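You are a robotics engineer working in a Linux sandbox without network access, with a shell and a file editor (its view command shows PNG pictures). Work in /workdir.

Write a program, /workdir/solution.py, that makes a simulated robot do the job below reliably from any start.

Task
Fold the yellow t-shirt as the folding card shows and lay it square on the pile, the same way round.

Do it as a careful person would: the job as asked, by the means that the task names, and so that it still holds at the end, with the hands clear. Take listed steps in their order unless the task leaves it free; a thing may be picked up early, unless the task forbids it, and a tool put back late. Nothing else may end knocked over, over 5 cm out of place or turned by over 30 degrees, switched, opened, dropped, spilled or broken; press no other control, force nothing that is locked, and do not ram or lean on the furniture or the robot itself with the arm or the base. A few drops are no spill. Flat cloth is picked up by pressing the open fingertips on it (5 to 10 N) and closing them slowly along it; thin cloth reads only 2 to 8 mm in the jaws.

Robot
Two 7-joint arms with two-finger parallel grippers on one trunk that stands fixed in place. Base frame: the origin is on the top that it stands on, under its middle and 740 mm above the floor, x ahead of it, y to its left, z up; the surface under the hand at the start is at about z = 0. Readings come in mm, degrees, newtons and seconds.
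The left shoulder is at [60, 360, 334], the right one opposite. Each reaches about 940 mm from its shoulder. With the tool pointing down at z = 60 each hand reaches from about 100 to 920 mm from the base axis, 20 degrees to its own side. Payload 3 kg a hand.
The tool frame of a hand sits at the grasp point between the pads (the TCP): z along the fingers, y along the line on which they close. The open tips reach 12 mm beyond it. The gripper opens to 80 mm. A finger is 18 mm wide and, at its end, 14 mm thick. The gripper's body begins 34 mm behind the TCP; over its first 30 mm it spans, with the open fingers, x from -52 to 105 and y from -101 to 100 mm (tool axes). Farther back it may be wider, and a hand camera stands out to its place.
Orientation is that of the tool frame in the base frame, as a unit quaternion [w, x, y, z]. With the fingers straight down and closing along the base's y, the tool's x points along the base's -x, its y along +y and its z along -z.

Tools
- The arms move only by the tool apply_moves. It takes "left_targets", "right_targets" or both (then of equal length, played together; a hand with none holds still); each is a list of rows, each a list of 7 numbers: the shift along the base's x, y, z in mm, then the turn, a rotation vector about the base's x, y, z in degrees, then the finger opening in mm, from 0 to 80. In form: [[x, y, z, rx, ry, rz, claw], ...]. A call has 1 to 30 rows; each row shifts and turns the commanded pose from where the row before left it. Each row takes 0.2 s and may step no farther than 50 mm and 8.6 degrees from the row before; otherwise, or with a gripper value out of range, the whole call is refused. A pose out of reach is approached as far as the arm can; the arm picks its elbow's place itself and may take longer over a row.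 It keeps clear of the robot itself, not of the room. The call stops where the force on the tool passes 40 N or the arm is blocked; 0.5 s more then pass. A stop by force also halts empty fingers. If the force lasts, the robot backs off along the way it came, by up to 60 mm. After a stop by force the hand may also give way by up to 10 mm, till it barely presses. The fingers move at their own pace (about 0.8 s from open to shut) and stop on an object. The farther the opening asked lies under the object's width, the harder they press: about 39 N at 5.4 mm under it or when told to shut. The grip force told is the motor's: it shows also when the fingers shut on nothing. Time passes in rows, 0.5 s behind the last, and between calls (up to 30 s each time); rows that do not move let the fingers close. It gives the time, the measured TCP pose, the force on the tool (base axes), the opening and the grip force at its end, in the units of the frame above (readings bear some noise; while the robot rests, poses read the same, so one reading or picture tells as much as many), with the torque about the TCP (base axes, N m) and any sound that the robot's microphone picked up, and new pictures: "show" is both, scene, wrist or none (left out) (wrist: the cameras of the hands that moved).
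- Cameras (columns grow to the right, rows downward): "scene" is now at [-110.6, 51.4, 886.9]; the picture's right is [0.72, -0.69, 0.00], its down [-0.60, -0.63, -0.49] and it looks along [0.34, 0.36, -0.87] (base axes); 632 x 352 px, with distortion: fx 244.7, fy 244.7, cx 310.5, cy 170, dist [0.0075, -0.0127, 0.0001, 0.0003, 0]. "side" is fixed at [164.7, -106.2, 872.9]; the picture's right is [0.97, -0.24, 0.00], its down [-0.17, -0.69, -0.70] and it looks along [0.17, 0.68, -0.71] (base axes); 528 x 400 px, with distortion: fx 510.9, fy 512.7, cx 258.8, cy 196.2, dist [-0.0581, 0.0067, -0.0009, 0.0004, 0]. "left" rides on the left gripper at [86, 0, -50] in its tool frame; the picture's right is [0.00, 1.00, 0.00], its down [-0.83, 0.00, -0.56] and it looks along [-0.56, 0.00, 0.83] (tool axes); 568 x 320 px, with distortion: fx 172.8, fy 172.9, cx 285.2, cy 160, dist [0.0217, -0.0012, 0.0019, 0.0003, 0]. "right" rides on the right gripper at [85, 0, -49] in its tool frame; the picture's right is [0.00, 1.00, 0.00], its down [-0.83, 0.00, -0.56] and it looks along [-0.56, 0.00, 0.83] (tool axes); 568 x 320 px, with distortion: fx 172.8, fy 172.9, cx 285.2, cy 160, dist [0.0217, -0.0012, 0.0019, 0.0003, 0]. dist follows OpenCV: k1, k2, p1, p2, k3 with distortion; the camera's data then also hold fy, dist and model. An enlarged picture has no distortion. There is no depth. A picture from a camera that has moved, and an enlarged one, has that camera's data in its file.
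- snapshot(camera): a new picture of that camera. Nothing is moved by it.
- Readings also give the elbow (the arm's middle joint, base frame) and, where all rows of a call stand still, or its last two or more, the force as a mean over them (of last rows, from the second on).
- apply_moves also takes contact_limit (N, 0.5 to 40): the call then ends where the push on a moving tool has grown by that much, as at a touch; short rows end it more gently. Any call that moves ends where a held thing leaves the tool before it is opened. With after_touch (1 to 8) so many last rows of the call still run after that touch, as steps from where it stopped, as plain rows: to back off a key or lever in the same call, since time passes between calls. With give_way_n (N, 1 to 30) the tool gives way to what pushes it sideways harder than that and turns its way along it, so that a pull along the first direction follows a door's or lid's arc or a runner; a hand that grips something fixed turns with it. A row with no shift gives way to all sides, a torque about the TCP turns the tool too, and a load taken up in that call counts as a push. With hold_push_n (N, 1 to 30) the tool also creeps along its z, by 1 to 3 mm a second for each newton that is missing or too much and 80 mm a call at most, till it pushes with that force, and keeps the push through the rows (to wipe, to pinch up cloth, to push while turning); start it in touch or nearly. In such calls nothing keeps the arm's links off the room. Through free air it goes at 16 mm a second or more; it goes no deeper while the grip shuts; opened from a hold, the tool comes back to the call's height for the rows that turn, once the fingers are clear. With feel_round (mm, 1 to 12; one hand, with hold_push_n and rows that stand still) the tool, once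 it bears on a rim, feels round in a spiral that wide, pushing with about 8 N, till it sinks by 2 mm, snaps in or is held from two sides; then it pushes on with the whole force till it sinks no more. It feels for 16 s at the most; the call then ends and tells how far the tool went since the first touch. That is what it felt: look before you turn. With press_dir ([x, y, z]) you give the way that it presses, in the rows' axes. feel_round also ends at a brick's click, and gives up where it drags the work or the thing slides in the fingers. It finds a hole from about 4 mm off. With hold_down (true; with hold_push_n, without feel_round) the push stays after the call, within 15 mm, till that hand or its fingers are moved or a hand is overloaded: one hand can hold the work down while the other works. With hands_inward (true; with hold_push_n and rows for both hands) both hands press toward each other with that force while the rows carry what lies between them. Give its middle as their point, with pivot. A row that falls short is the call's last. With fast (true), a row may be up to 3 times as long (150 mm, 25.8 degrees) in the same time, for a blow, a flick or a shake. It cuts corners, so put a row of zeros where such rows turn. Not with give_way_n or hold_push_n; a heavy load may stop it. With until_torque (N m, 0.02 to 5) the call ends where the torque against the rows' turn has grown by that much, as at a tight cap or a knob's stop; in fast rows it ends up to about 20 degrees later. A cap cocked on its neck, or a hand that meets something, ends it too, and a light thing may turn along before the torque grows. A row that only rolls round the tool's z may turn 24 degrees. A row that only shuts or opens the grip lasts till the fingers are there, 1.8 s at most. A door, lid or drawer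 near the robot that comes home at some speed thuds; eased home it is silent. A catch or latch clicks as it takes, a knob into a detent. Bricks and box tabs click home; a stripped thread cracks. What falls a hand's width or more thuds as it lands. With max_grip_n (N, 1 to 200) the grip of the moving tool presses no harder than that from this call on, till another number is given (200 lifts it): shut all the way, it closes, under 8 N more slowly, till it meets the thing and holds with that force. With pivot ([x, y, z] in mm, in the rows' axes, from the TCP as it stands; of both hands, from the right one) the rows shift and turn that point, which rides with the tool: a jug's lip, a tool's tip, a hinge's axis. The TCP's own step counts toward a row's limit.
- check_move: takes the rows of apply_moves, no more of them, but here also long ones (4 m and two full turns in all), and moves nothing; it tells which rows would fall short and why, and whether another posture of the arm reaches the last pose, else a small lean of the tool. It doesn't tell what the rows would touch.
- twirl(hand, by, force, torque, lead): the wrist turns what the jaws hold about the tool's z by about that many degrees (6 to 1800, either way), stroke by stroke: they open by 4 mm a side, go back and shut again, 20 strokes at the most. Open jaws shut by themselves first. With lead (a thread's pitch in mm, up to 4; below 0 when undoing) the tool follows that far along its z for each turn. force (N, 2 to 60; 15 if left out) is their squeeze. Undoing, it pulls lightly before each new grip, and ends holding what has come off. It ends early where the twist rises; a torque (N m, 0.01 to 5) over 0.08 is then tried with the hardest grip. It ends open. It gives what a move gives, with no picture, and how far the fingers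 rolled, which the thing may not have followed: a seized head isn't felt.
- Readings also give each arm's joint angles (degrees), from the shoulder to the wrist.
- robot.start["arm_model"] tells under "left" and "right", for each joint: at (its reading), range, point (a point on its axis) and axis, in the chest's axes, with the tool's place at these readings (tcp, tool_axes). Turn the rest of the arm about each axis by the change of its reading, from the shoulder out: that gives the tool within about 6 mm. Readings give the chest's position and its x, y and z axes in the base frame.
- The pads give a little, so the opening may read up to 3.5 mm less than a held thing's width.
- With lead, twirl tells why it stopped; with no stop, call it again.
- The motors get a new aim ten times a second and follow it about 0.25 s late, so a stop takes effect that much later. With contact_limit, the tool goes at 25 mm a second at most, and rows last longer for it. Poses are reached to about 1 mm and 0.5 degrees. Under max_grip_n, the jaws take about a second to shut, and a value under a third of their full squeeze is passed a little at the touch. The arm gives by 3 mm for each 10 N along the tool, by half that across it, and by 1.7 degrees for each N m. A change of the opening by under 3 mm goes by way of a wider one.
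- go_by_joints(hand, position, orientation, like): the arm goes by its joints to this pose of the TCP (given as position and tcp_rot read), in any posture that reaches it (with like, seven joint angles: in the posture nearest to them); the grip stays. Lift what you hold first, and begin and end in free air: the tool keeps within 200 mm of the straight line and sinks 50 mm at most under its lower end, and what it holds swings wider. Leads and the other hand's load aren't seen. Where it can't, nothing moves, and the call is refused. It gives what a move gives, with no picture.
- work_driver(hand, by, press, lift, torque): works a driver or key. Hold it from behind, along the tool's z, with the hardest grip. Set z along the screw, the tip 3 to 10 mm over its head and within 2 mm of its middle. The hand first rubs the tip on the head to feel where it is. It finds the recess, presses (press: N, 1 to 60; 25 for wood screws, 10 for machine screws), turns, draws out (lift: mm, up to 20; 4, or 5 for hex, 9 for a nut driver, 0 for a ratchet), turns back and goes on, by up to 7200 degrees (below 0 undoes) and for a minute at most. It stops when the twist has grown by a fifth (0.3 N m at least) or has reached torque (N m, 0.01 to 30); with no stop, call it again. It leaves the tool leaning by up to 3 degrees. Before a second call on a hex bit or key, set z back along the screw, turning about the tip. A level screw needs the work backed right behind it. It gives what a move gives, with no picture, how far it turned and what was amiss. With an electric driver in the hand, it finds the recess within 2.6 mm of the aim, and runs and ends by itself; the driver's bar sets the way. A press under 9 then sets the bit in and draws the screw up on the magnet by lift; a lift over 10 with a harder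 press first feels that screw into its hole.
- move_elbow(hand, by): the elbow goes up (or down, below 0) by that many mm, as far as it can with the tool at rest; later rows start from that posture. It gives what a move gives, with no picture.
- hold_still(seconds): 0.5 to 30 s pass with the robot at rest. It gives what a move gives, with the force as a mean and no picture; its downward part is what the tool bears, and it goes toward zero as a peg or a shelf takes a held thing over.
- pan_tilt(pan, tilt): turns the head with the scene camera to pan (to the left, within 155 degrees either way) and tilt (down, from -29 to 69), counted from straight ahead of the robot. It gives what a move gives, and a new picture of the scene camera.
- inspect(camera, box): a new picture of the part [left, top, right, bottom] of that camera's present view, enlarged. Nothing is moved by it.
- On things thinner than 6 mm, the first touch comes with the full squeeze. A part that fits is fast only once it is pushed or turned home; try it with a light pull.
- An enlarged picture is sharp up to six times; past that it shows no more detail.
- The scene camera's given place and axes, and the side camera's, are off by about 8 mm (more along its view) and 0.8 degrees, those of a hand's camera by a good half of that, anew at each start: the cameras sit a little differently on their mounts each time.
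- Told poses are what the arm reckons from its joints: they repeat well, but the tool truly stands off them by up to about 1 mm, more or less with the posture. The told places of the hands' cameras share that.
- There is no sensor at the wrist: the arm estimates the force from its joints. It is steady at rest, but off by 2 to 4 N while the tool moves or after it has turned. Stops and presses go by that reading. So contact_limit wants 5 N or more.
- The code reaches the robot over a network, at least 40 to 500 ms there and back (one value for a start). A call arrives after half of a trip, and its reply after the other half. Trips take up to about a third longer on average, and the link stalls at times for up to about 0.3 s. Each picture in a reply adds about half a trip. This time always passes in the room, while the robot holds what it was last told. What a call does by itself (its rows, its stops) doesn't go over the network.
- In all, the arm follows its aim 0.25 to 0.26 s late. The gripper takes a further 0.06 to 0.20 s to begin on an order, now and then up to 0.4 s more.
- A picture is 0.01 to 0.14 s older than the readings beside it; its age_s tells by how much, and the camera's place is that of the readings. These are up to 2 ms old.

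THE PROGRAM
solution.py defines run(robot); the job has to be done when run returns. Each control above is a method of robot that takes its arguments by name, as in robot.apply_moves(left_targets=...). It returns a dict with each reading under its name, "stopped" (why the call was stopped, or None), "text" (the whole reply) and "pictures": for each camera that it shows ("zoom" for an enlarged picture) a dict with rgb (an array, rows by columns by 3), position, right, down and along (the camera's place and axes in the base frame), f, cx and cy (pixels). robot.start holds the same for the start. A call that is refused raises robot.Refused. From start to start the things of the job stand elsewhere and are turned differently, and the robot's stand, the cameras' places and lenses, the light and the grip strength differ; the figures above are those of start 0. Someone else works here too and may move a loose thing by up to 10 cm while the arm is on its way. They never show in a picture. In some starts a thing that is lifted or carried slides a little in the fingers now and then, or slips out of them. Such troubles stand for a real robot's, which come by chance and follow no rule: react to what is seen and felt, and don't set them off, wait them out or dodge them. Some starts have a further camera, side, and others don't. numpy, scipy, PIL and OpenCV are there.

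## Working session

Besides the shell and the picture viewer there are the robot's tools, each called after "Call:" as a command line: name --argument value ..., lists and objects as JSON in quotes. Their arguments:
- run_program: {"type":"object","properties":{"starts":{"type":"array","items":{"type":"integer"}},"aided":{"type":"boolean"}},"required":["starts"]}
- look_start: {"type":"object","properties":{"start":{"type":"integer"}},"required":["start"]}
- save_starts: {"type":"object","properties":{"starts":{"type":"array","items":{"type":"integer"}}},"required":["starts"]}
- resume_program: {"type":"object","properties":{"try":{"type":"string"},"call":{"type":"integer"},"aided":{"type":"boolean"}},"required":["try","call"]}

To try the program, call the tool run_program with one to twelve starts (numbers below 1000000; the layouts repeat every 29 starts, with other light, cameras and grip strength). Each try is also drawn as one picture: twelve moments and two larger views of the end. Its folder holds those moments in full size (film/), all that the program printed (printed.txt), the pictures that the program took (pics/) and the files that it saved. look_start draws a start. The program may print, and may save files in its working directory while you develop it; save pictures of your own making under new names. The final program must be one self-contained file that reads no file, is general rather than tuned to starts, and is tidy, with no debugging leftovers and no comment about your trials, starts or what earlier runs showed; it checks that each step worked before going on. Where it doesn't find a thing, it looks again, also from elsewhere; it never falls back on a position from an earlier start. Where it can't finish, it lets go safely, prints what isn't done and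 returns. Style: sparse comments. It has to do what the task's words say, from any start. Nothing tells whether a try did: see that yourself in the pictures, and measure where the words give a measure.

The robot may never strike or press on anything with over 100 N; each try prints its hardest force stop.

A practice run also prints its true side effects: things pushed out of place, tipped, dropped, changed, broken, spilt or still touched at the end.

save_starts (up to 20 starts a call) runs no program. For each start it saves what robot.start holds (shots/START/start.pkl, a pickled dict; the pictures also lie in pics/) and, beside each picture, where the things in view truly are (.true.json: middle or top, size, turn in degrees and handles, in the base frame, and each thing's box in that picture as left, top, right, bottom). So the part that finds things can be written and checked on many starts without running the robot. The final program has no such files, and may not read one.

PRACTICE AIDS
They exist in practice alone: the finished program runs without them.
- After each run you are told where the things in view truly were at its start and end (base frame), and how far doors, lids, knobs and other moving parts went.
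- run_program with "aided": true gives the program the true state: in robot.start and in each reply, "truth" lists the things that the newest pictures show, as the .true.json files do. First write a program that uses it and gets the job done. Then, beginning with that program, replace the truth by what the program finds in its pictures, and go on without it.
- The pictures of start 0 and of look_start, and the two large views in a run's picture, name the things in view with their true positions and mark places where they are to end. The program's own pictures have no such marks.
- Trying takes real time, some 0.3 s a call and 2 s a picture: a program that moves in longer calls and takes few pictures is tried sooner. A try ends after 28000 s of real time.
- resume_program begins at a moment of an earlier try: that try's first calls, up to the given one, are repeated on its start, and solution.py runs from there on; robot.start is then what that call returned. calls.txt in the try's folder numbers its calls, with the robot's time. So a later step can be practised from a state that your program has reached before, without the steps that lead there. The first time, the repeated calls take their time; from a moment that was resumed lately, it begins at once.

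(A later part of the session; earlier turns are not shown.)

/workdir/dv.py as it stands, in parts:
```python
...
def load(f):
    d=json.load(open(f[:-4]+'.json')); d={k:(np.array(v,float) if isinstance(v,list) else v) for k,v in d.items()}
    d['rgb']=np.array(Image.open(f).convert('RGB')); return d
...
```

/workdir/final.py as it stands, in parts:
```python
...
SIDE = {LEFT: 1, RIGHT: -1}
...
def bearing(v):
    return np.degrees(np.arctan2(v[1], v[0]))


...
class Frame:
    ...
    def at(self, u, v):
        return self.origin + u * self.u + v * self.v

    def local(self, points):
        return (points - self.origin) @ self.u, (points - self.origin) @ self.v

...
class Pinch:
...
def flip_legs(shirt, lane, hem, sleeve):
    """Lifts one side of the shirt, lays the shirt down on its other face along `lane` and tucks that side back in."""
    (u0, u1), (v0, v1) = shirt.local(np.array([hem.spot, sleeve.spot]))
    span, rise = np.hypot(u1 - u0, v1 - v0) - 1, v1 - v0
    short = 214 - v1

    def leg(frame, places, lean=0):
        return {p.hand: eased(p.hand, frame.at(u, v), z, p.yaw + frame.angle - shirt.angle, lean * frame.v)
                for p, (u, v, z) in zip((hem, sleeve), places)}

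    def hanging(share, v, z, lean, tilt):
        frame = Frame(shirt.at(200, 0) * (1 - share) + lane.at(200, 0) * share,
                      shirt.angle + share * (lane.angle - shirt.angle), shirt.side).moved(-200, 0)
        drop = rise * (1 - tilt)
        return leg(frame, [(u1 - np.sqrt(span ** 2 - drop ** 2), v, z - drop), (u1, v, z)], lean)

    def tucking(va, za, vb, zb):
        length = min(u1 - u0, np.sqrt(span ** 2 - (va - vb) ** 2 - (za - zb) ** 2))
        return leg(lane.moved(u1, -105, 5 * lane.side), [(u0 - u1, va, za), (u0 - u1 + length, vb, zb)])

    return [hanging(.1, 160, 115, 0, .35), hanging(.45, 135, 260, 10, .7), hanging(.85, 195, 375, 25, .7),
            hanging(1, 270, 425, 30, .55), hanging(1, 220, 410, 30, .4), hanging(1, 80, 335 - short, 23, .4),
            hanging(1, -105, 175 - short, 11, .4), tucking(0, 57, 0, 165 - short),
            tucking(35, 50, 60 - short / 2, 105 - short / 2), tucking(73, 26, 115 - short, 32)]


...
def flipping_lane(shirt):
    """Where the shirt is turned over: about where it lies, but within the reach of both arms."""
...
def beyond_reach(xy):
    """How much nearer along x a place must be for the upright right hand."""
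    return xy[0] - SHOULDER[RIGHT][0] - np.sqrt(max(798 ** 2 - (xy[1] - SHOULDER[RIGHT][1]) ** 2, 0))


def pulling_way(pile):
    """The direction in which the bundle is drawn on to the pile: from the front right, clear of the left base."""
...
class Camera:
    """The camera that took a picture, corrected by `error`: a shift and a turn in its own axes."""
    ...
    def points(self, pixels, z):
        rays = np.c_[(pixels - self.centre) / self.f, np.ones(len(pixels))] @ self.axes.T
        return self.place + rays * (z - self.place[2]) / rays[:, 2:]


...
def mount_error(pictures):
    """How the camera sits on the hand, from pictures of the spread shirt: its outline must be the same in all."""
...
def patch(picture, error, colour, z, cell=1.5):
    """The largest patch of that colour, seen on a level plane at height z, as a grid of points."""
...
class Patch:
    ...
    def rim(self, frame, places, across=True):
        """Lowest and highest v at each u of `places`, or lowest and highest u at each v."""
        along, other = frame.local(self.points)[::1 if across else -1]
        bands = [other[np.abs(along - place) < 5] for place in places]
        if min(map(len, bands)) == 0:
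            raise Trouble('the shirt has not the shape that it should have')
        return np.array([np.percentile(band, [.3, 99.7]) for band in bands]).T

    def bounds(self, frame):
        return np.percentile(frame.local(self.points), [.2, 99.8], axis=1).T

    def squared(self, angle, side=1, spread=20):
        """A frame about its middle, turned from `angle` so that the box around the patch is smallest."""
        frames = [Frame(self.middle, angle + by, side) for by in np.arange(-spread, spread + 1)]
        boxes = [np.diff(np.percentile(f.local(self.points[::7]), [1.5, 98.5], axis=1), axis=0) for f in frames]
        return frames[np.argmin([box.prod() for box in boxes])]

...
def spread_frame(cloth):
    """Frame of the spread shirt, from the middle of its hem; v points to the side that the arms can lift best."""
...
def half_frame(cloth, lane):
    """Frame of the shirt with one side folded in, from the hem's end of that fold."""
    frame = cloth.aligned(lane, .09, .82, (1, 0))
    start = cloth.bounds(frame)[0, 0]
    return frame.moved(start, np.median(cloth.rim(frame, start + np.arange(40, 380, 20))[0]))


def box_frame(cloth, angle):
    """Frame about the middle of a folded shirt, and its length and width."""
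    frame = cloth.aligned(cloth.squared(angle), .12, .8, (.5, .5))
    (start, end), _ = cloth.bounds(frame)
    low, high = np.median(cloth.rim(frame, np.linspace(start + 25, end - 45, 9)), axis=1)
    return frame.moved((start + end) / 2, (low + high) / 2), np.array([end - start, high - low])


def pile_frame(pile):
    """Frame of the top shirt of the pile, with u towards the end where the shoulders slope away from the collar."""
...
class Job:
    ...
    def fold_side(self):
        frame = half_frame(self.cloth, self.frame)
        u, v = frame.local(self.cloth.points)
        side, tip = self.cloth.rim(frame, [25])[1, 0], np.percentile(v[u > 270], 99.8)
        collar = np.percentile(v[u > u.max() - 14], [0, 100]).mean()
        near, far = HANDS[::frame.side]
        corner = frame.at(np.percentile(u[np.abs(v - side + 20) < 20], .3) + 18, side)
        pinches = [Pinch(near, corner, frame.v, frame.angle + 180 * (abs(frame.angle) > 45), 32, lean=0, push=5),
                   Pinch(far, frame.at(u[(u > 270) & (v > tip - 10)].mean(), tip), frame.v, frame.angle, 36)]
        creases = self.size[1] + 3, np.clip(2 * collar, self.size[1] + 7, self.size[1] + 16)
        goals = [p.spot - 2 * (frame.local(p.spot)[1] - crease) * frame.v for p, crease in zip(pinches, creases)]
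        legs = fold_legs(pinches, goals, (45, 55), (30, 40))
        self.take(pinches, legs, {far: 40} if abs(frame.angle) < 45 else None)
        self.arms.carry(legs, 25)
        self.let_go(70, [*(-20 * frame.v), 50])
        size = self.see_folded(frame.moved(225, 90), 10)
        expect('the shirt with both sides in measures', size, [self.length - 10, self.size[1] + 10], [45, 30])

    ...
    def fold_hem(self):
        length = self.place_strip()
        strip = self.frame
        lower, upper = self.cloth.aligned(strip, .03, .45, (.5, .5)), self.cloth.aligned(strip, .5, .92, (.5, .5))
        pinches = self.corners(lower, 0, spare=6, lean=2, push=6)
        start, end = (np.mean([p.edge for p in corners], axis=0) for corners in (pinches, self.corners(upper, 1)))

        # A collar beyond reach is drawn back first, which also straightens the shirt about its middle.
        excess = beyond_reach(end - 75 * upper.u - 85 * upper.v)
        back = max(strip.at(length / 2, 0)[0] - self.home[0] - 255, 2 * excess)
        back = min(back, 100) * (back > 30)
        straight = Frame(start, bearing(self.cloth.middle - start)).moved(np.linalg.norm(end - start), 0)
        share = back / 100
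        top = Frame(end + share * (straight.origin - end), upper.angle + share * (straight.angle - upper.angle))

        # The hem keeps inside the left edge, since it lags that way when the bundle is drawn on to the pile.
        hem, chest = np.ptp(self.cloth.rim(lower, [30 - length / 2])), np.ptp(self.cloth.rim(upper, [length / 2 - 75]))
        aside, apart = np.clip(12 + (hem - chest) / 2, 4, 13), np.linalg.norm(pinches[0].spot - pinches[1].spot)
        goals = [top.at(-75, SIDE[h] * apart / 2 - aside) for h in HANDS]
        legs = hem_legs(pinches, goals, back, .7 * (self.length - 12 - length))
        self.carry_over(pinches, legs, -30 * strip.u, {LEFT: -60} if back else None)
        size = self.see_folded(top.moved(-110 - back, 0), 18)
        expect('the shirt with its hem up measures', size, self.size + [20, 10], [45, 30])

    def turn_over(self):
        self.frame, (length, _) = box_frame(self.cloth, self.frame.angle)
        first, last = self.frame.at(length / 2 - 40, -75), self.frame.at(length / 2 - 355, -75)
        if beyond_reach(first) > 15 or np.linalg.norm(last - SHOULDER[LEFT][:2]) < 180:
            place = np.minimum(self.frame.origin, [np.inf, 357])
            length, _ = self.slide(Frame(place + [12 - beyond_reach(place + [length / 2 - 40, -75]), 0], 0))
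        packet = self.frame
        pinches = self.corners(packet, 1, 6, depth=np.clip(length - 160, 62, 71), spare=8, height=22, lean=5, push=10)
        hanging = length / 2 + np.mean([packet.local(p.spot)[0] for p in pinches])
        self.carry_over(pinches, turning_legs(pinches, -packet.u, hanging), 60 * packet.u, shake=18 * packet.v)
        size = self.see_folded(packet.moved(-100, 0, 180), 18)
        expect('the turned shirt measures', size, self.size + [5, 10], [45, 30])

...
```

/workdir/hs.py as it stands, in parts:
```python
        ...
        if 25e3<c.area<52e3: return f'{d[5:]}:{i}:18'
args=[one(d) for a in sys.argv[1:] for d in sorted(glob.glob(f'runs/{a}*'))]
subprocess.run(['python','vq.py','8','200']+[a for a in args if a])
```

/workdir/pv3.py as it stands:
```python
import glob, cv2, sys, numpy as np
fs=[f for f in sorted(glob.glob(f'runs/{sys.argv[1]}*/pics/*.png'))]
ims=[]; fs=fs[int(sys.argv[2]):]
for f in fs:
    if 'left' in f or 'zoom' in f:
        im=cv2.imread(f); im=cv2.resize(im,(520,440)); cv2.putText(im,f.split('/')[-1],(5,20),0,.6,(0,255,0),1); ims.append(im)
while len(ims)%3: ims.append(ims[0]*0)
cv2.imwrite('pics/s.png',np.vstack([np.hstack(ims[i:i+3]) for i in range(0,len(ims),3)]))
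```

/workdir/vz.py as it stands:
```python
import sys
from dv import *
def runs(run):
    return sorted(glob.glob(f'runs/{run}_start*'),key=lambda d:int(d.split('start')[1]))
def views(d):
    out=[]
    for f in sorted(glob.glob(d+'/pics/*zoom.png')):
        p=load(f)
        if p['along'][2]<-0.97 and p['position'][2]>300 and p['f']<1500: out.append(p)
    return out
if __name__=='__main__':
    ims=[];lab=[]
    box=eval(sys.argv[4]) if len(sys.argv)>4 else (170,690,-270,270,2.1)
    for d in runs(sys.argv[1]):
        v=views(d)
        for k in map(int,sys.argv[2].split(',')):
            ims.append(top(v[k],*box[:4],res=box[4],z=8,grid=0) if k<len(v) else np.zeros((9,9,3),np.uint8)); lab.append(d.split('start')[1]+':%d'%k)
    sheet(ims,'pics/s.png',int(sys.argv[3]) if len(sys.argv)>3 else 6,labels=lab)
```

Call:
resume_program --try "092_start673" --call 117

```text
start 673: the program ran to its end; ended at 273 s after 26 calls; force stops 0; side effects: none; picture: runs/095_start673/film.png
truly, at the start (base frame, mm): yellow t-shirt middle [436.0, 201.0, 2.0], its own corners (two of the hem, then the upper outer ends) [[193.0, 350.0, 2.0], [217.0, 18.0, 2.0], [568.0, -43.0, 3.0], [533.0, 460.0, 3.0]], the middle of its top edge [638.0, 215.0, 2.0], 100% lying open; small wire guard middle [350.0, -210.0, 77.0], turned -90.0 degrees; cracked propeller middle [350.0, -210.0, 40.0], turned -70.0 degrees; exhaust fan middle [350.0, -210.0, 37.0], turned -90.0 degrees; folded red t-shirt middle [250.0, 525.0, 31.0], turned -88.0 degrees; black thumb nut middle [436.0, -296.0, 70.0], turned -90.0 degrees; folded blue t-shirt middle [260.0, 529.0, 10.0], turned -91.0 degrees; leaflet middle [689.0, -300.0, 133.0], turned -90.0 degrees; folding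 card middle [651.0, 646.0, 107.0], turned -93.0 degrees
truly, at the end (base frame, mm): yellow t-shirt middle [248.0, 510.0, 52.0], its own corners (two of the hem, then the upper outer ends) [[312.0, 554.0, 51.0], [318.0, 474.0, 52.0], [292.0, 497.0, 48.0], [269.0, 478.0, 48.0]], the middle of its top edge [358.0, 534.0, 40.0], 29% lying open; black thumb nut middle [436.0, -296.0, 70.0], turned -90.0 degrees; folded red t-shirt middle [240.0, 543.0, 31.0], turned -91.0 degrees; folded blue t-shirt middle [258.0, 532.0, 10.0], turned -91.0 degrees; small wire guard middle [350.0, -210.0, 77.0], turned -90.0 degrees; scrap tray middle [472.0, -450.0, 13.0], turned -90.0 degrees; spinner nut middle [350.0, -210.0, 61.0], turned -90.0 degrees; new propeller middle [270.0, -435.0, 13.0], turned -93.0 degrees; cracked propeller middle [350.0, -210.0, 40.0], turned -70.0 degrees; exhaust fan middle [350.0, -210.0, 37.0], turned -90.0 degrees; leaflet middle [689.0, -300.0, 133.0], turned -90.0 degrees
[224.204618   186.18110486] [477.87780701 265.50140877] 0.5139178858381933 [246.06920916 525.794006  ] 2.4590116985624997 132.0 (np.float64(-31.3977893653633), np.float64(49.497940620820934)) [array([439., 322.,  70.]), array([322., 451., 115.]), array([292., 503., 120.]), array([240., 560.,  98.]), array([212., 590.,  72.])]
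 | left [439. 321.  70.] F [ 0.8 -0.5  0.2] gap 6.3 | right [ 400. -430.  400.] F [ 0.9 -1.   1.7] gap 49.8
 | left [322. 452. 114.] F [ 1.2 -0.3  0. ] gap 6.3 | right [ 400. -430.  400.] F [ 0.6 -0.7  1.4] gap 49.8
 | left [292. 503. 120.] F [ 2.4 -1.1  0.9] gap 6.3 | right [ 400. -430.  400.] F [ 0.6 -0.5  1.3] gap 49.8
 | left [240. 560.  98.] F [0.4 1.  0.5] gap 6.3 | right [ 400. -430.  400.] F [ 0.7 -0.1  1.4] gap 49.8
 | left [212. 590.  73.] F [ 1.6 -1.6  2.4] gap 6.3 | right [ 400. -430.  400.] F [ 0.6 -0.5  2.3] gap 49.8
 | left [208. 608.  64.] F [-0.2 -1.5  0.3] gap 49.8 | right [ 400. -430.  400.] F [ 1.1 -0.2  2.1] gap 49.8
 | left [308. 547. 201.] F [1.3 0.4 0.6] gap 49.8 | right [ 400. -430.  400.] F [ 0.6 -0.4  2.2] gap 49.8
```

```bash
cd /workdir && cp final.py solution.py; python pv3.py 095 -7
```

```text
(no output)
```

View /workdir/pics/s.png

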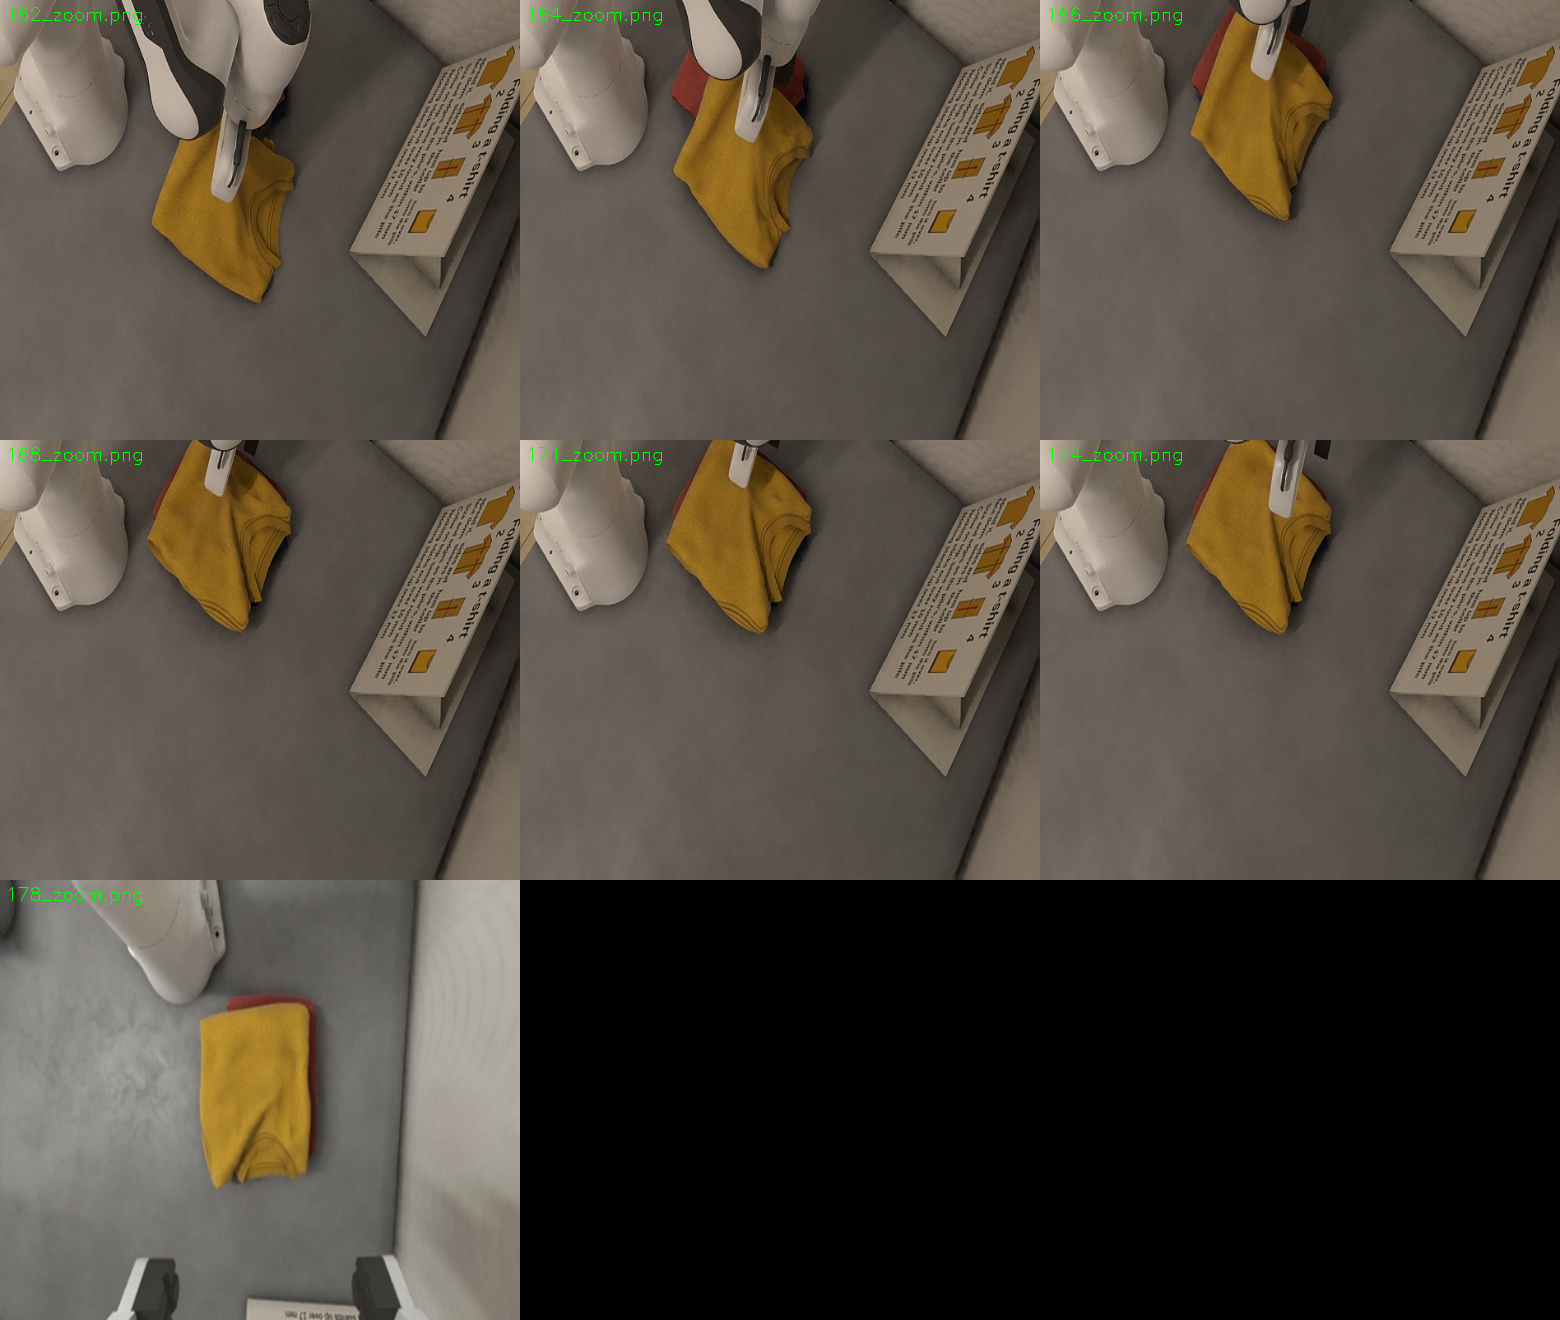

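```bash
cd /workdir && cat > meas2.py <<'EOF'
import sys, glob, numpy as np
from multiprocessing import Pool
from vz import load
G={'__name__':'m'}; exec(open('final.py').read(),G); globals().update({k:v for k,v in G.items() if k[0]!='_'})
np.set_printoptions(precision=0, suppress=True, linewidth=200)
def one(d):
    fs=sorted(glob.glob(d+'/pics/*zoom.png')); P=[load(f) for f in fs]
    e=mount_error(P[:3]); pile=None
    for p in P[3:-1]:
        r=patch(p,e,red,35,4)
        if r.area>30e3 and np.linalg.norm(r.middle-Camera(p,e).points(np.array([[p["cx"],p["cy"]]]),35)[0,:2])<130: pp=p
    r=patch(pp,e,red,35); pile,sz=pile_frame(r)
    c=patch(P[-1],e,yellow,52); f,s=box_frame(c,pile.angle)
    own=np.ptp(c.bounds(f),axis=1); inp=np.ptp(c.bounds(pile),axis=1); rp=np.ptp(r.bounds(pile),axis=1)
    b=patch(P[-2],e,yellow,15); bf,bs=box_frame(b,pile.angle)
    low,high=c.rim(pile,[-85,0,55])
    return d[5:], own-rp, inp-rp, ((c.bounds(pile)-r.bounds(pile))*[-1,1]).ravel(), np.ptp(b.bounds(bf),axis=1)-rp, high-low, rp, round(f.angle-pile.angle), round(bearing(pulling_way(pile))-pile.angle)
with Pool(2) as pool: R=pool.map(one,[d for a in sys.argv[1:] for d in sorted(glob.glob(f'runs/{a}*'))])
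for r in R: print(r[0],'own',r[1],'inpile',r[2],'edges',r[3],'before',r[4],'w',r[5],'pile',r[6],r[7],r[8])
for k in range(1,6): a=np.array([r[k] for r in R if np.abs(r[3]).max()<60]); print(k,a.mean(0),a.std(0))
EOF
python meas2.py 086 087 089 090
```

```text
086_start534 own [ 5. 13.] inpile [ 4. 15.] edges [ 7. -3.  2. 13.] before [ 1. 11.] w [183. 188. 192.] pile [213. 178.] 3 134
086_start535 own [ 5. 21.] inpile [ 5. 21.] edges [ 2.  2.  6. 15.] before [ 3. 17.] w [191. 191. 197.] pile [214. 178.] 0 119
086_start536 own [ 0. 13.] inpile [-0. 13.] edges [ 3. -3.  1. 12.] before [-6. 13.] w [189. 188. 189.] pile [214. 178.] 2 126
086_start537 own [ 1. 10.] inpile [ 4. 11.] edges [1. 2. 4. 8.] before [1. 5.] w [184. 183. 189.] pile [213. 177.] -2 95
086_start538 own [ 9. 16.] inpile [14. 17.] edges [ 4. 10. 15.  2.] before [12. 12.] w [184. 194. 189.] pile [212. 177.] -3 104
086_start539 own [11. 18.] inpile [10. 19.] edges [-5. 16. 14.  5.] before [10. 15.] w [196. 191. 194.] pile [213. 177.] 1 89
086_start540 own [11. 22.] inpile [12. 22.] edges [ 9.  3. 15.  8.] before [ 9. 16.] w [195. 200. 198.] pile [212. 177.] 1 130
086_start541 own [ 3. 19.] inpile [ 2. 22.] edges [ 3. -1.  6. 16.] before [ 0. 15.] w [189. 195. 198.] pile [214. 178.] 4 131
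086_start542 own [10. 22.] inpile [11. 22.] edges [15. -5. 14.  8.] before [3. 7.] w [184. 199. 201.] pile [214. 178.] 0 137
086_start543 own [ 0. 13.] inpile [ 6. 18.] edges [ 7. -1.  7. 11.] before [ 1. 11.] w [183. 188. 192.] pile [212. 177.] 4 140
086_start544 own [-2. 16.] inpile [-3. 16.] edges [-0. -2.  6. 10.] before [-2. 13.] w [193. 192. 193.] pile [214. 178.] 1 99
086_start545 own [-2.  8.] inpile [ 4. 11.] edges [2. 2. 9. 3.] before [3. 9.] w [170. 183. 184.] pile [212. 177.] -3 103
087_start546 own [ 6. 20.] inpile [ 8. 24.] edges [ 18. -10.  11.  13.] before [-2. 16.] w [186. 190. 198.] pile [213. 177.] 5 140
087_start547 own [ 8. 18.] inpile [ 9. 19.] edges [ 6.  3.  8. 10.] before [ 3. 21.] w [192. 195. 196.] pile [213. 177.] 1 140
087_start548 own [ 9. 17.] inpile [ 9. 17.] edges [-3. 12.  5. 12.] before [ 6. 12.] w [197. 194. 195.] pile [214. 178.] 0 100
087_start549 own [ 6. 19.] inpile [ 7. 19.] edges [12. -5. 10.  9.] before [ 4. 12.] w [184. 196. 196.] pile [213. 178.] 1 136
087_start550 own [4. 7.] inpile [ 5. 10.] edges [4. 2. 3. 8.] before [ 2. 10.] w [180. 185. 185.] pile [213. 178.] 3 140
087_start551 own [-16.  -1.] inpile [-5. 20.] edges [  -7.    3.  413. -393.] before [1. 9.] w [107. 176. 181.] pile [213. 177.] -12 124
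087_start552 own [ 0. 16.] inpile [ 1. 16.] edges [ 3. -2.  6.  9.] before [-1. 13.] w [193. 193. 191.] pile [213. 178.] -1 105
087_start553 own [6. 9.] inpile [6. 9.] edges [6. 1. 3. 7.] before [4. 6.] w [179. 185. 189.] pile [214. 178.] 0 140
087_start554 own [ 6. 16.] inpile [ 7. 19.] edges [-8. 15. 13.  6.] before [ 6. 16.] w [199. 185. 184.] pile [214. 178.] 3 95
087_start555 own [-0.  8.] inpile [ 5. 10.] edges [ 4.  1. -1. 10.] before [-1.  7.] w [188. 181. 174.] pile [213. 177.] -3 103
087_start558 own [-3. 12.] inpile [-3. 15.] edges [-4.  1. 12.  3.] before [-3. 16.] w [191. 189. 186.] pile [213. 177.] 2 97
087_start560 own [ 5. 13.] inpile [ 5. 14.] edges [ 7. -1.  0. 14.] before [4. 7.] w [185. 187. 191.] pile [213. 177.] 1 120
089_start575 own [ 8. 17.] inpile [ 6. 18.] edges [14. -7. 13.  5.] before [ 1. 17.] w [183. 195. 195.] pile [213. 177.] -1 140
089_start578 own [ 7. 20.] inpile [ 7. 20.] edges [12. -5.  4. 17.] before [ 3. 11.] w [192. 193. 200.] pile [213. 177.] -1 136
089_start579 own [ 8. 19.] inpile [ 9. 19.] edges [ 24. -15.  18.   2.] before [2. 9.] w [173. 186. 200.] pile [212. 177.] -3 140
089_start580 own [ 0. 19.] inpile [ 1. 20.] edges [ 6. -5. 10. 11.] before [ 0. 17.] w [196. 196. 195.] pile [213. 177.] 1 124
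089_start583 own [ 7. 15.] inpile [ 8. 15.] edges [-6. 14.  1. 14.] before [2. 9.] w [191. 190. 190.] pile [213. 177.] -1 95
089_start587 own [-1. 12.] inpile [ 0. 14.] edges [-3.  3. 10.  4.] before [2. 8.] w [192. 186. 185.] pile [213. 176.] 2 97
089_start607 own [ 7. 19.] inpile [ 9. 21.] edges [ 7.  2.  8. 13.] before [ 0. 11.] w [185. 198. 195.] pile [213. 178.] 2 136
089_start609 own [ 1. 19.] inpile [ 5. 24.] edges [ 5.  0.  7. 16.] before [ 0. 14.] w [197. 192. 196.] pile [213. 177.] 3 123
089_start616 own [ 3. 17.] inpile [ 2. 16.] edges [1. 1. 9. 8.] before [-2.  7.] w [187. 190. 192.] pile [213. 177.] 0 97
089_start638 own [ 2. 10.] inpile [ 2. 15.] edges [ 5. -2.  4. 11.] before [1. 6.] w [190. 185. 187.] pile [213. 177.] 3 124
090_start667 own [-5. 33.] inpile [-1. 38.] edges [-6.  5. 14. 23.] before [-1. 12.] w [195. 210. 213.] pile [213. 178.] 6 123
090_start668 own [ 1. 36.] inpile [ 4. 39.] edges [ 3.  1. 15. 24.] before [-4. 20.] w [197. 200. 215.] pile [213. 177.] 4 105
090_start669 own [ 6. 13.] inpile [ 6. 14.] edges [4. 2. 9. 5.] before [ 2. 17.] w [183. 191. 190.] pile [214. 178.] -1 140
090_start670 own [ 3. 14.] inpile [ 3. 18.] edges [-3.  7.  8. 10.] before [-5. 10.] w [190. 191. 191.] pile [212. 177.] -3 95
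090_start671 own [ 1. 10.] inpile [ 1. 10.] edges [-2.  3.  7.  3.] before [-2. 11.] w [182. 188. 183.] pile [213. 177.] 0 103
090_start673 own [24. 27.] inpile [12. 37.] edges [-3. 15. 37.  1.] before [-12.  10.] w [195. 207. 201.] pile [212. 177.] -8 129
090_start674 own [ 0. 18.] inpile [-1. 19.] edges [-2.  1.  8. 11.] before [-1. 13.] w [198. 195. 187.] pile [212. 176.] 1 97
090_start684 own [ 4. 23.] inpile [ 4. 23.] edges [-5.  8.  4. 19.] before [-1. 18.] w [203. 197. 196.] pile [213. 177.] 0 90
090_start687 own [6. 8.] inpile [ 6. 12.] edges [2. 5. 4. 8.] before [ 3. 12.] w [183. 187. 184.] pile [214. 178.] 3 137
090_start691 own [ 2. 13.] inpile [ 3. 13.] edges [-2.  5.  7.  5.] before [3. 8.] w [181. 187. 188.] pile [212. 177.] 1 140
090_start694 own [ 1. 23.] inpile [ 2. 23.] edges [ 3. -1.  8. 15.] before [-2. 12.] w [183. 198. 200.] pile [213. 177.] 2 136
090_start695 own [4. 9.] inpile [4. 9.] edges [ 4. -0.  4.  5.] before [5. 7.] w [180. 187. 186.] pile [213. 177.] 0 140
1 [ 4. 16.] [5. 6.]
2 [ 5. 18.] [4. 7.]
3 [ 3.  2.  8. 10.] [7. 6. 6. 5.]
4 [ 1. 12.] [4. 4.]
5 [188. 192. 193.] [7. 6. 7.]
```

```bash
cd /workdir && cat > wd.py <<'EOF'
import sys, glob, numpy as np, pickle
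from multiprocessing import Pool
from vz import load
G={'__name__':'m'}; exec(open('final.py').read(),G); globals().update({k:v for k,v in G.items() if k[0]!='_'})
np.set_printoptions(precision=0, suppress=True, linewidth=220)
def one(d):
    fs=sorted(glob.glob(d+'/pics/*zoom.png')); P=[load(f) for f in fs]
    e=mount_error(P[:3]); sp=spread_frame(patch(P[0],e,yellow,3,2)); lane=flipping_lane(sp)
    areas=[patch(p,e,yellow,10,5).area for p in P]
    k=max(i for i in range(4,len(P)) if areas[i]>100e3)
    c=patch(P[k],e,yellow,4); f=half_frame(c,lane); u,v=f.local(c.points)
    collar=np.percentile(v[u>u.max()-14],[0,100]).mean(); side=c.rim(f,[25])[1,0]
    c=patch(P[k+1],e,yellow,10); f,s=box_frame(c,f.angle); lo,hi=c.rim(f,np.array([-190,-90,0,90,165])); strip=hi-lo
    h=min(i for i in range(k,len(P)) if 25e3<areas[i]<55e3)
    c=patch(P[h],e,yellow,18); f,s=box_frame(c,0); lo,hi=c.rim(f,np.array([-95,0,65])); hem=np.r_[hi-lo,np.ptp(c.bounds(f)[1])]
    out=[]
    for p,z in ((P[-2],15),(P[-1],52)):
        c=patch(p,e,yellow,z); f,s=box_frame(c,c.squared(0,spread=44).angle); lo,hi=c.rim(f,np.array([-85,0,55])); out.append(np.r_[hi-lo,np.ptp(c.bounds(f)[1])])
    return d[5:], np.array([collar,side]), strip, hem, *out
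with Pool(2) as pool: R=pool.map(one,[d for a in sys.argv[1:] for d in sorted(glob.glob(f'runs/{a}*')) if d[-3:] not in ('551','673')])
for r in R: print(*r)
A=[np.array([r[k] for r in R]) for k in range(1,6)]
for a in A: print(a.mean(0),a.std(0))
np.set_printoptions(precision=2)
X=np.c_[A[1][:,0],A[1][:,2],A[1][:,4],np.ones(len(R))]
for y in (A[2][:,3],A[3][:,3],A[4][:,3]): b=np.linalg.lstsq(X,y,rcond=None)[0]; print(b,np.std(y-X@b))
EOF
python wd.py 086 087 089 090
```

```text
086_start534 [ 94. 256.] [183. 186. 188. 182. 183.] [188. 189. 186. 190.] [189. 189. 190. 189.] [183. 188. 192. 191.]
086_start535 [ 99. 263.] [182. 191. 191. 189. 189.] [198. 195. 189. 196.] [194. 194. 194. 195.] [191. 192. 197. 200.]
086_start536 [ 93. 259.] [180. 186. 187. 180. 183.] [188. 187. 186. 188.] [188. 190. 189. 190.] [190. 188. 188. 191.]
086_start537 [ 94. 261.] [171. 182. 185. 181. 181.] [183. 182. 180. 183.] [180. 179. 183. 182.] [183. 183. 189. 188.]
086_start538 [ 89. 254.] [182. 182. 178. 174. 176.] [183. 186. 182. 187.] [184. 190. 185. 189.] [185. 194. 189. 193.]
086_start539 [ 97. 267.] [182. 190. 189. 188. 190.] [195. 191. 188. 191.] [193. 192. 192. 192.] [197. 192. 197. 195.]
086_start540 [ 98. 268.] [179. 186. 193. 186. 186.] [192. 188. 183. 189.] [198. 186. 183. 193.] [196. 199. 199. 199.]
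086_start541 [ 95. 263.] [177. 183. 185. 183. 183.] [187. 185. 183. 187.] [193. 191. 191. 192.] [189. 194. 197. 196.]
086_start542 [ 92. 268.] [180. 183. 182. 182. 186.] [192. 183. 186. 189.] [185. 184. 183. 185.] [184. 198. 200. 200.]
086_start543 [ 89. 263.] [174. 182. 180. 180. 180.] [178. 183. 186. 186.] [183. 187. 190. 189.] [179. 189. 190. 190.]
086_start544 [101. 264.] [185. 189. 189. 191. 191.] [195. 194. 191. 193.] [194. 190. 189. 191.] [193. 192. 193. 193.]
086_start545 [ 91. 257.] [179. 183. 183. 177. 177.] [182. 186. 177. 186.] [187. 186. 183. 186.] [180. 183. 184. 184.]
087_start546 [ 98. 262.] [182. 189. 191. 186. 185.] [194. 191. 186. 192.] [193. 192. 189. 193.] [182. 187. 196. 197.]
087_start547 [ 99. 263.] [188. 194. 192. 189. 189.] [198. 200. 197. 200.] [193. 196. 199. 199.] [191. 195. 196. 196.]
087_start548 [102. 271.] [175. 183. 186. 183. 186.] [185. 185. 186. 185.] [188. 189. 190. 190.] [197. 194. 195. 195.]
087_start549 [ 97. 270.] [177. 186. 186. 186. 183.] [191. 187. 183. 190.] [191. 183. 185. 190.] [186. 195. 197. 196.]
087_start550 [ 91. 256.] [179. 185. 185. 179. 179.] [184. 185. 184. 187.] [186. 187. 188. 188.] [179. 184. 185. 185.]
087_start552 [102. 266.] [185. 188. 188. 183. 186.] [191. 191. 188. 191.] [190. 191. 190. 191.] [193. 193. 191. 193.]
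087_start553 [ 94. 255.] [182. 188. 188. 182. 186.] [188. 188. 185. 189.] [185. 183. 184. 184.] [180. 185. 189. 187.]
087_start554 [ 96. 270.] [182. 185. 188. 185. 183.] [191. 189. 188. 190.] [191. 194. 195. 195.] [198. 185. 185. 194.]
087_start555 [ 90. 254.] [177. 183. 183. 179. 177.] [185. 185. 181. 185.] [183. 184. 182. 184.] [189. 181. 174. 185.]
087_start558 [ 94. 253.] [176. 180. 183. 178. 179.] [191. 186. 190. 189.] [193. 189. 192. 192.] [192. 189. 186. 189.]
087_start560 [ 89. 268.] [179. 182. 183. 178. 179.] [185. 179. 181. 182.] [185. 181. 180. 184.] [185. 186. 191. 190.]
089_start575 [ 92. 253.] [180. 186. 183. 182. 179.] [188. 190. 183. 190.] [190. 196. 193. 195.] [181. 195. 196. 195.]
089_start578 [ 97. 256.] [174. 182. 185. 188. 189.] [183. 188. 187. 189.] [191. 181. 182. 189.] [193. 191. 199. 197.]
089_start579 [ 94. 267.] [170. 179. 183. 182. 185.] [181. 182. 184. 184.] [180. 181. 186. 186.] [173. 182. 194. 196.]
089_start580 [ 96. 263.] [178. 186. 189. 186. 187.] [191. 187. 185. 190.] [192. 193. 192. 195.] [196. 195. 195. 196.]
089_start583 [103. 267.] [180. 187. 187. 185. 186.] [188. 184. 183. 186.] [189. 185. 183. 187.] [191. 190. 191. 192.]
089_start587 [ 99. 260.] [182. 185. 183. 179. 181.] [190. 183. 178. 187.] [186. 181. 174. 184.] [191. 186. 184. 188.]
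089_start607 [ 93. 260.] [174. 182. 184. 182. 182.] [184. 184. 183. 185.] [192. 183. 180. 189.] [185. 198. 196. 197.]
089_start609 [103. 267.] [178. 186. 189. 188. 189.] [191. 193. 189. 193.] [192. 189. 193. 191.] [197. 192. 196. 196.]
089_start616 [ 87. 259.] [171. 174. 175. 170. 165.] [181. 173. 170. 177.] [184. 181. 168. 184.] [187. 190. 192. 193.]
089_start638 [ 91. 254.] [181. 185. 182. 178. 178.] [185. 181. 176. 183.] [186. 183. 180. 183.] [190. 184. 186. 187.]
090_start667 [ 97. 259.] [183. 188. 188. 186. 189.] [191. 187. 188. 189.] [188. 189. 188. 189.] [193. 208. 212. 211.]
090_start668 [ 95. 265.] [184. 185. 188. 189. 195.] [192. 194. 195. 195.] [192. 195. 197. 197.] [196. 198. 214. 213.]
090_start669 [ 95. 255.] [186. 189. 186. 185. 187.] [189. 195. 190. 194.] [191. 195. 191. 195.] [182. 191. 190. 192.]
090_start670 [102. 267.] [173. 180. 184. 180. 181.] [186. 183. 180. 184.] [187. 187. 187. 187.] [190. 190. 191. 191.]
090_start671 [ 93. 255.] [177. 183. 183. 175. 180.] [179. 180. 180. 182.] [180. 186. 190. 188.] [181. 188. 183. 187.]
090_start674 [ 93. 258.] [176. 185. 181. 179. 176.] [187. 183. 177. 185.] [192. 186. 181. 189.] [197. 194. 188. 195.]
090_start684 [100. 263.] [186. 190. 192. 189. 184.] [191. 191. 190. 193.] [193. 194. 195. 195.] [203. 197. 195. 201.]
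090_start687 [ 94. 258.] [183. 185. 186. 183. 183.] [185. 191. 186. 191.] [185. 189. 190. 190.] [182. 186. 183. 186.]
090_start691 [ 93. 264.] [177. 183. 186. 185. 184.] [186. 185. 186. 187.] [186. 185. 176. 185.] [180. 187. 188. 189.]
090_start694 [ 99. 266.] [176. 185. 188. 186. 186.] [192. 189. 189. 190.] [187. 185. 188. 189.] [185. 198. 201. 201.]
090_start695 [ 91. 258.] [180. 185. 186. 179. 182.] [185. 182. 181. 185.] [186. 183. 184. 184.] [181. 187. 186. 186.]
[ 95. 261.] [4. 5.]
[179. 185. 186. 183. 183.] [4. 3. 4. 5. 5.]
[188. 187. 185. 188.] [5. 5. 5. 4.]
[189. 188. 187. 189.] [4. 5. 6. 4.]
[188. 191. 192. 194.] [7. 6. 7. 6.]
[0.42 0.24 0.33 6.31] 2.125789612164922
[ 0.24  0.44  0.09 46.62] 3.084002977628911
[ -0.08  -0.22   0.79 102.93] 4.915685060725314
```

```bash
cd /workdir && python - <<'EOF'
s=open('final.py').read()
for a,b in (("tucking(35, 50, 60 - short / 2, 105 - short / 2), tucking(73, 26, 115 - short, 32)]","tucking(38, 50, 63 - short / 2, 105 - short / 2), tucking(81, 26, 123 - short, 32)]"),
 ("creases = self.size[1] + 3, np.clip(2 * collar, self.size[1] + 7, self.size[1] + 16)","creases = self.size[1] - 4, np.clip(2 * collar, self.size[1] + 1, self.size[1] + 7)"),
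 ("beyond_reach(end - 75 * upper.u - 85 * upper.v)","beyond_reach(end - 71 * upper.u - 85 * upper.v)"),
 ("goals = [top.at(-75, SIDE[h]","goals = [top.at(-71, SIDE[h]"),
 ("[self.length - 10, self.size[1] + 10], [45, 30])","[self.length - 10, self.size[1] + 5], [45, 35])"),
 ("self.size + [20, 10], [45, 30])","self.size + [20, 5], [45, 35])"),
 ("self.size + [5, 10], [45, 30])","self.size + [5, 5], [45, 35])")):
    assert s.count(a)==1,a
    s=s.replace(a,b)
open('final.py','w').write(s)
EOF
cp final.py solution.py; diff final_090.py final.py; awk 'length>120' final.py
```

```text
241c241
<             tucking(35, 50, 60 - short / 2, 105 - short / 2), tucking(73, 26, 115 - short, 32)]
---
>             tucking(38, 50, 63 - short / 2, 105 - short / 2), tucking(81, 26, 123 - short, 32)]
811c811
<         creases = self.size[1] + 3, np.clip(2 * collar, self.size[1] + 7, self.size[1] + 16)
---
>         creases = self.size[1] - 4, np.clip(2 * collar, self.size[1] + 1, self.size[1] + 7)
818c818
<         expect('the shirt with both sides in measures', size, [self.length - 10, self.size[1] + 10], [45, 30])
---
>         expect('the shirt with both sides in measures', size, [self.length - 10, self.size[1] + 5], [45, 35])
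840c840
<         excess = beyond_reach(end - 75 * upper.u - 85 * upper.v)
---
>         excess = beyond_reach(end - 71 * upper.u - 85 * upper.v)
850c850
<         goals = [top.at(-75, SIDE[h] * apart / 2 - aside) for h in HANDS]
---
>         goals = [top.at(-71, SIDE[h] * apart / 2 - aside) for h in HANDS]
854c854
<         expect('the shirt with its hem up measures', size, self.size + [20, 10], [45, 30])
---
>         expect('the shirt with its hem up measures', size, self.size + [20, 5], [45, 35])
867c867
<         expect('the turned shirt measures', size, self.size + [5, 10], [45, 30])
---
>         expect('the turned shirt measures', size, self.size + [5, 5], [45, 35])
```

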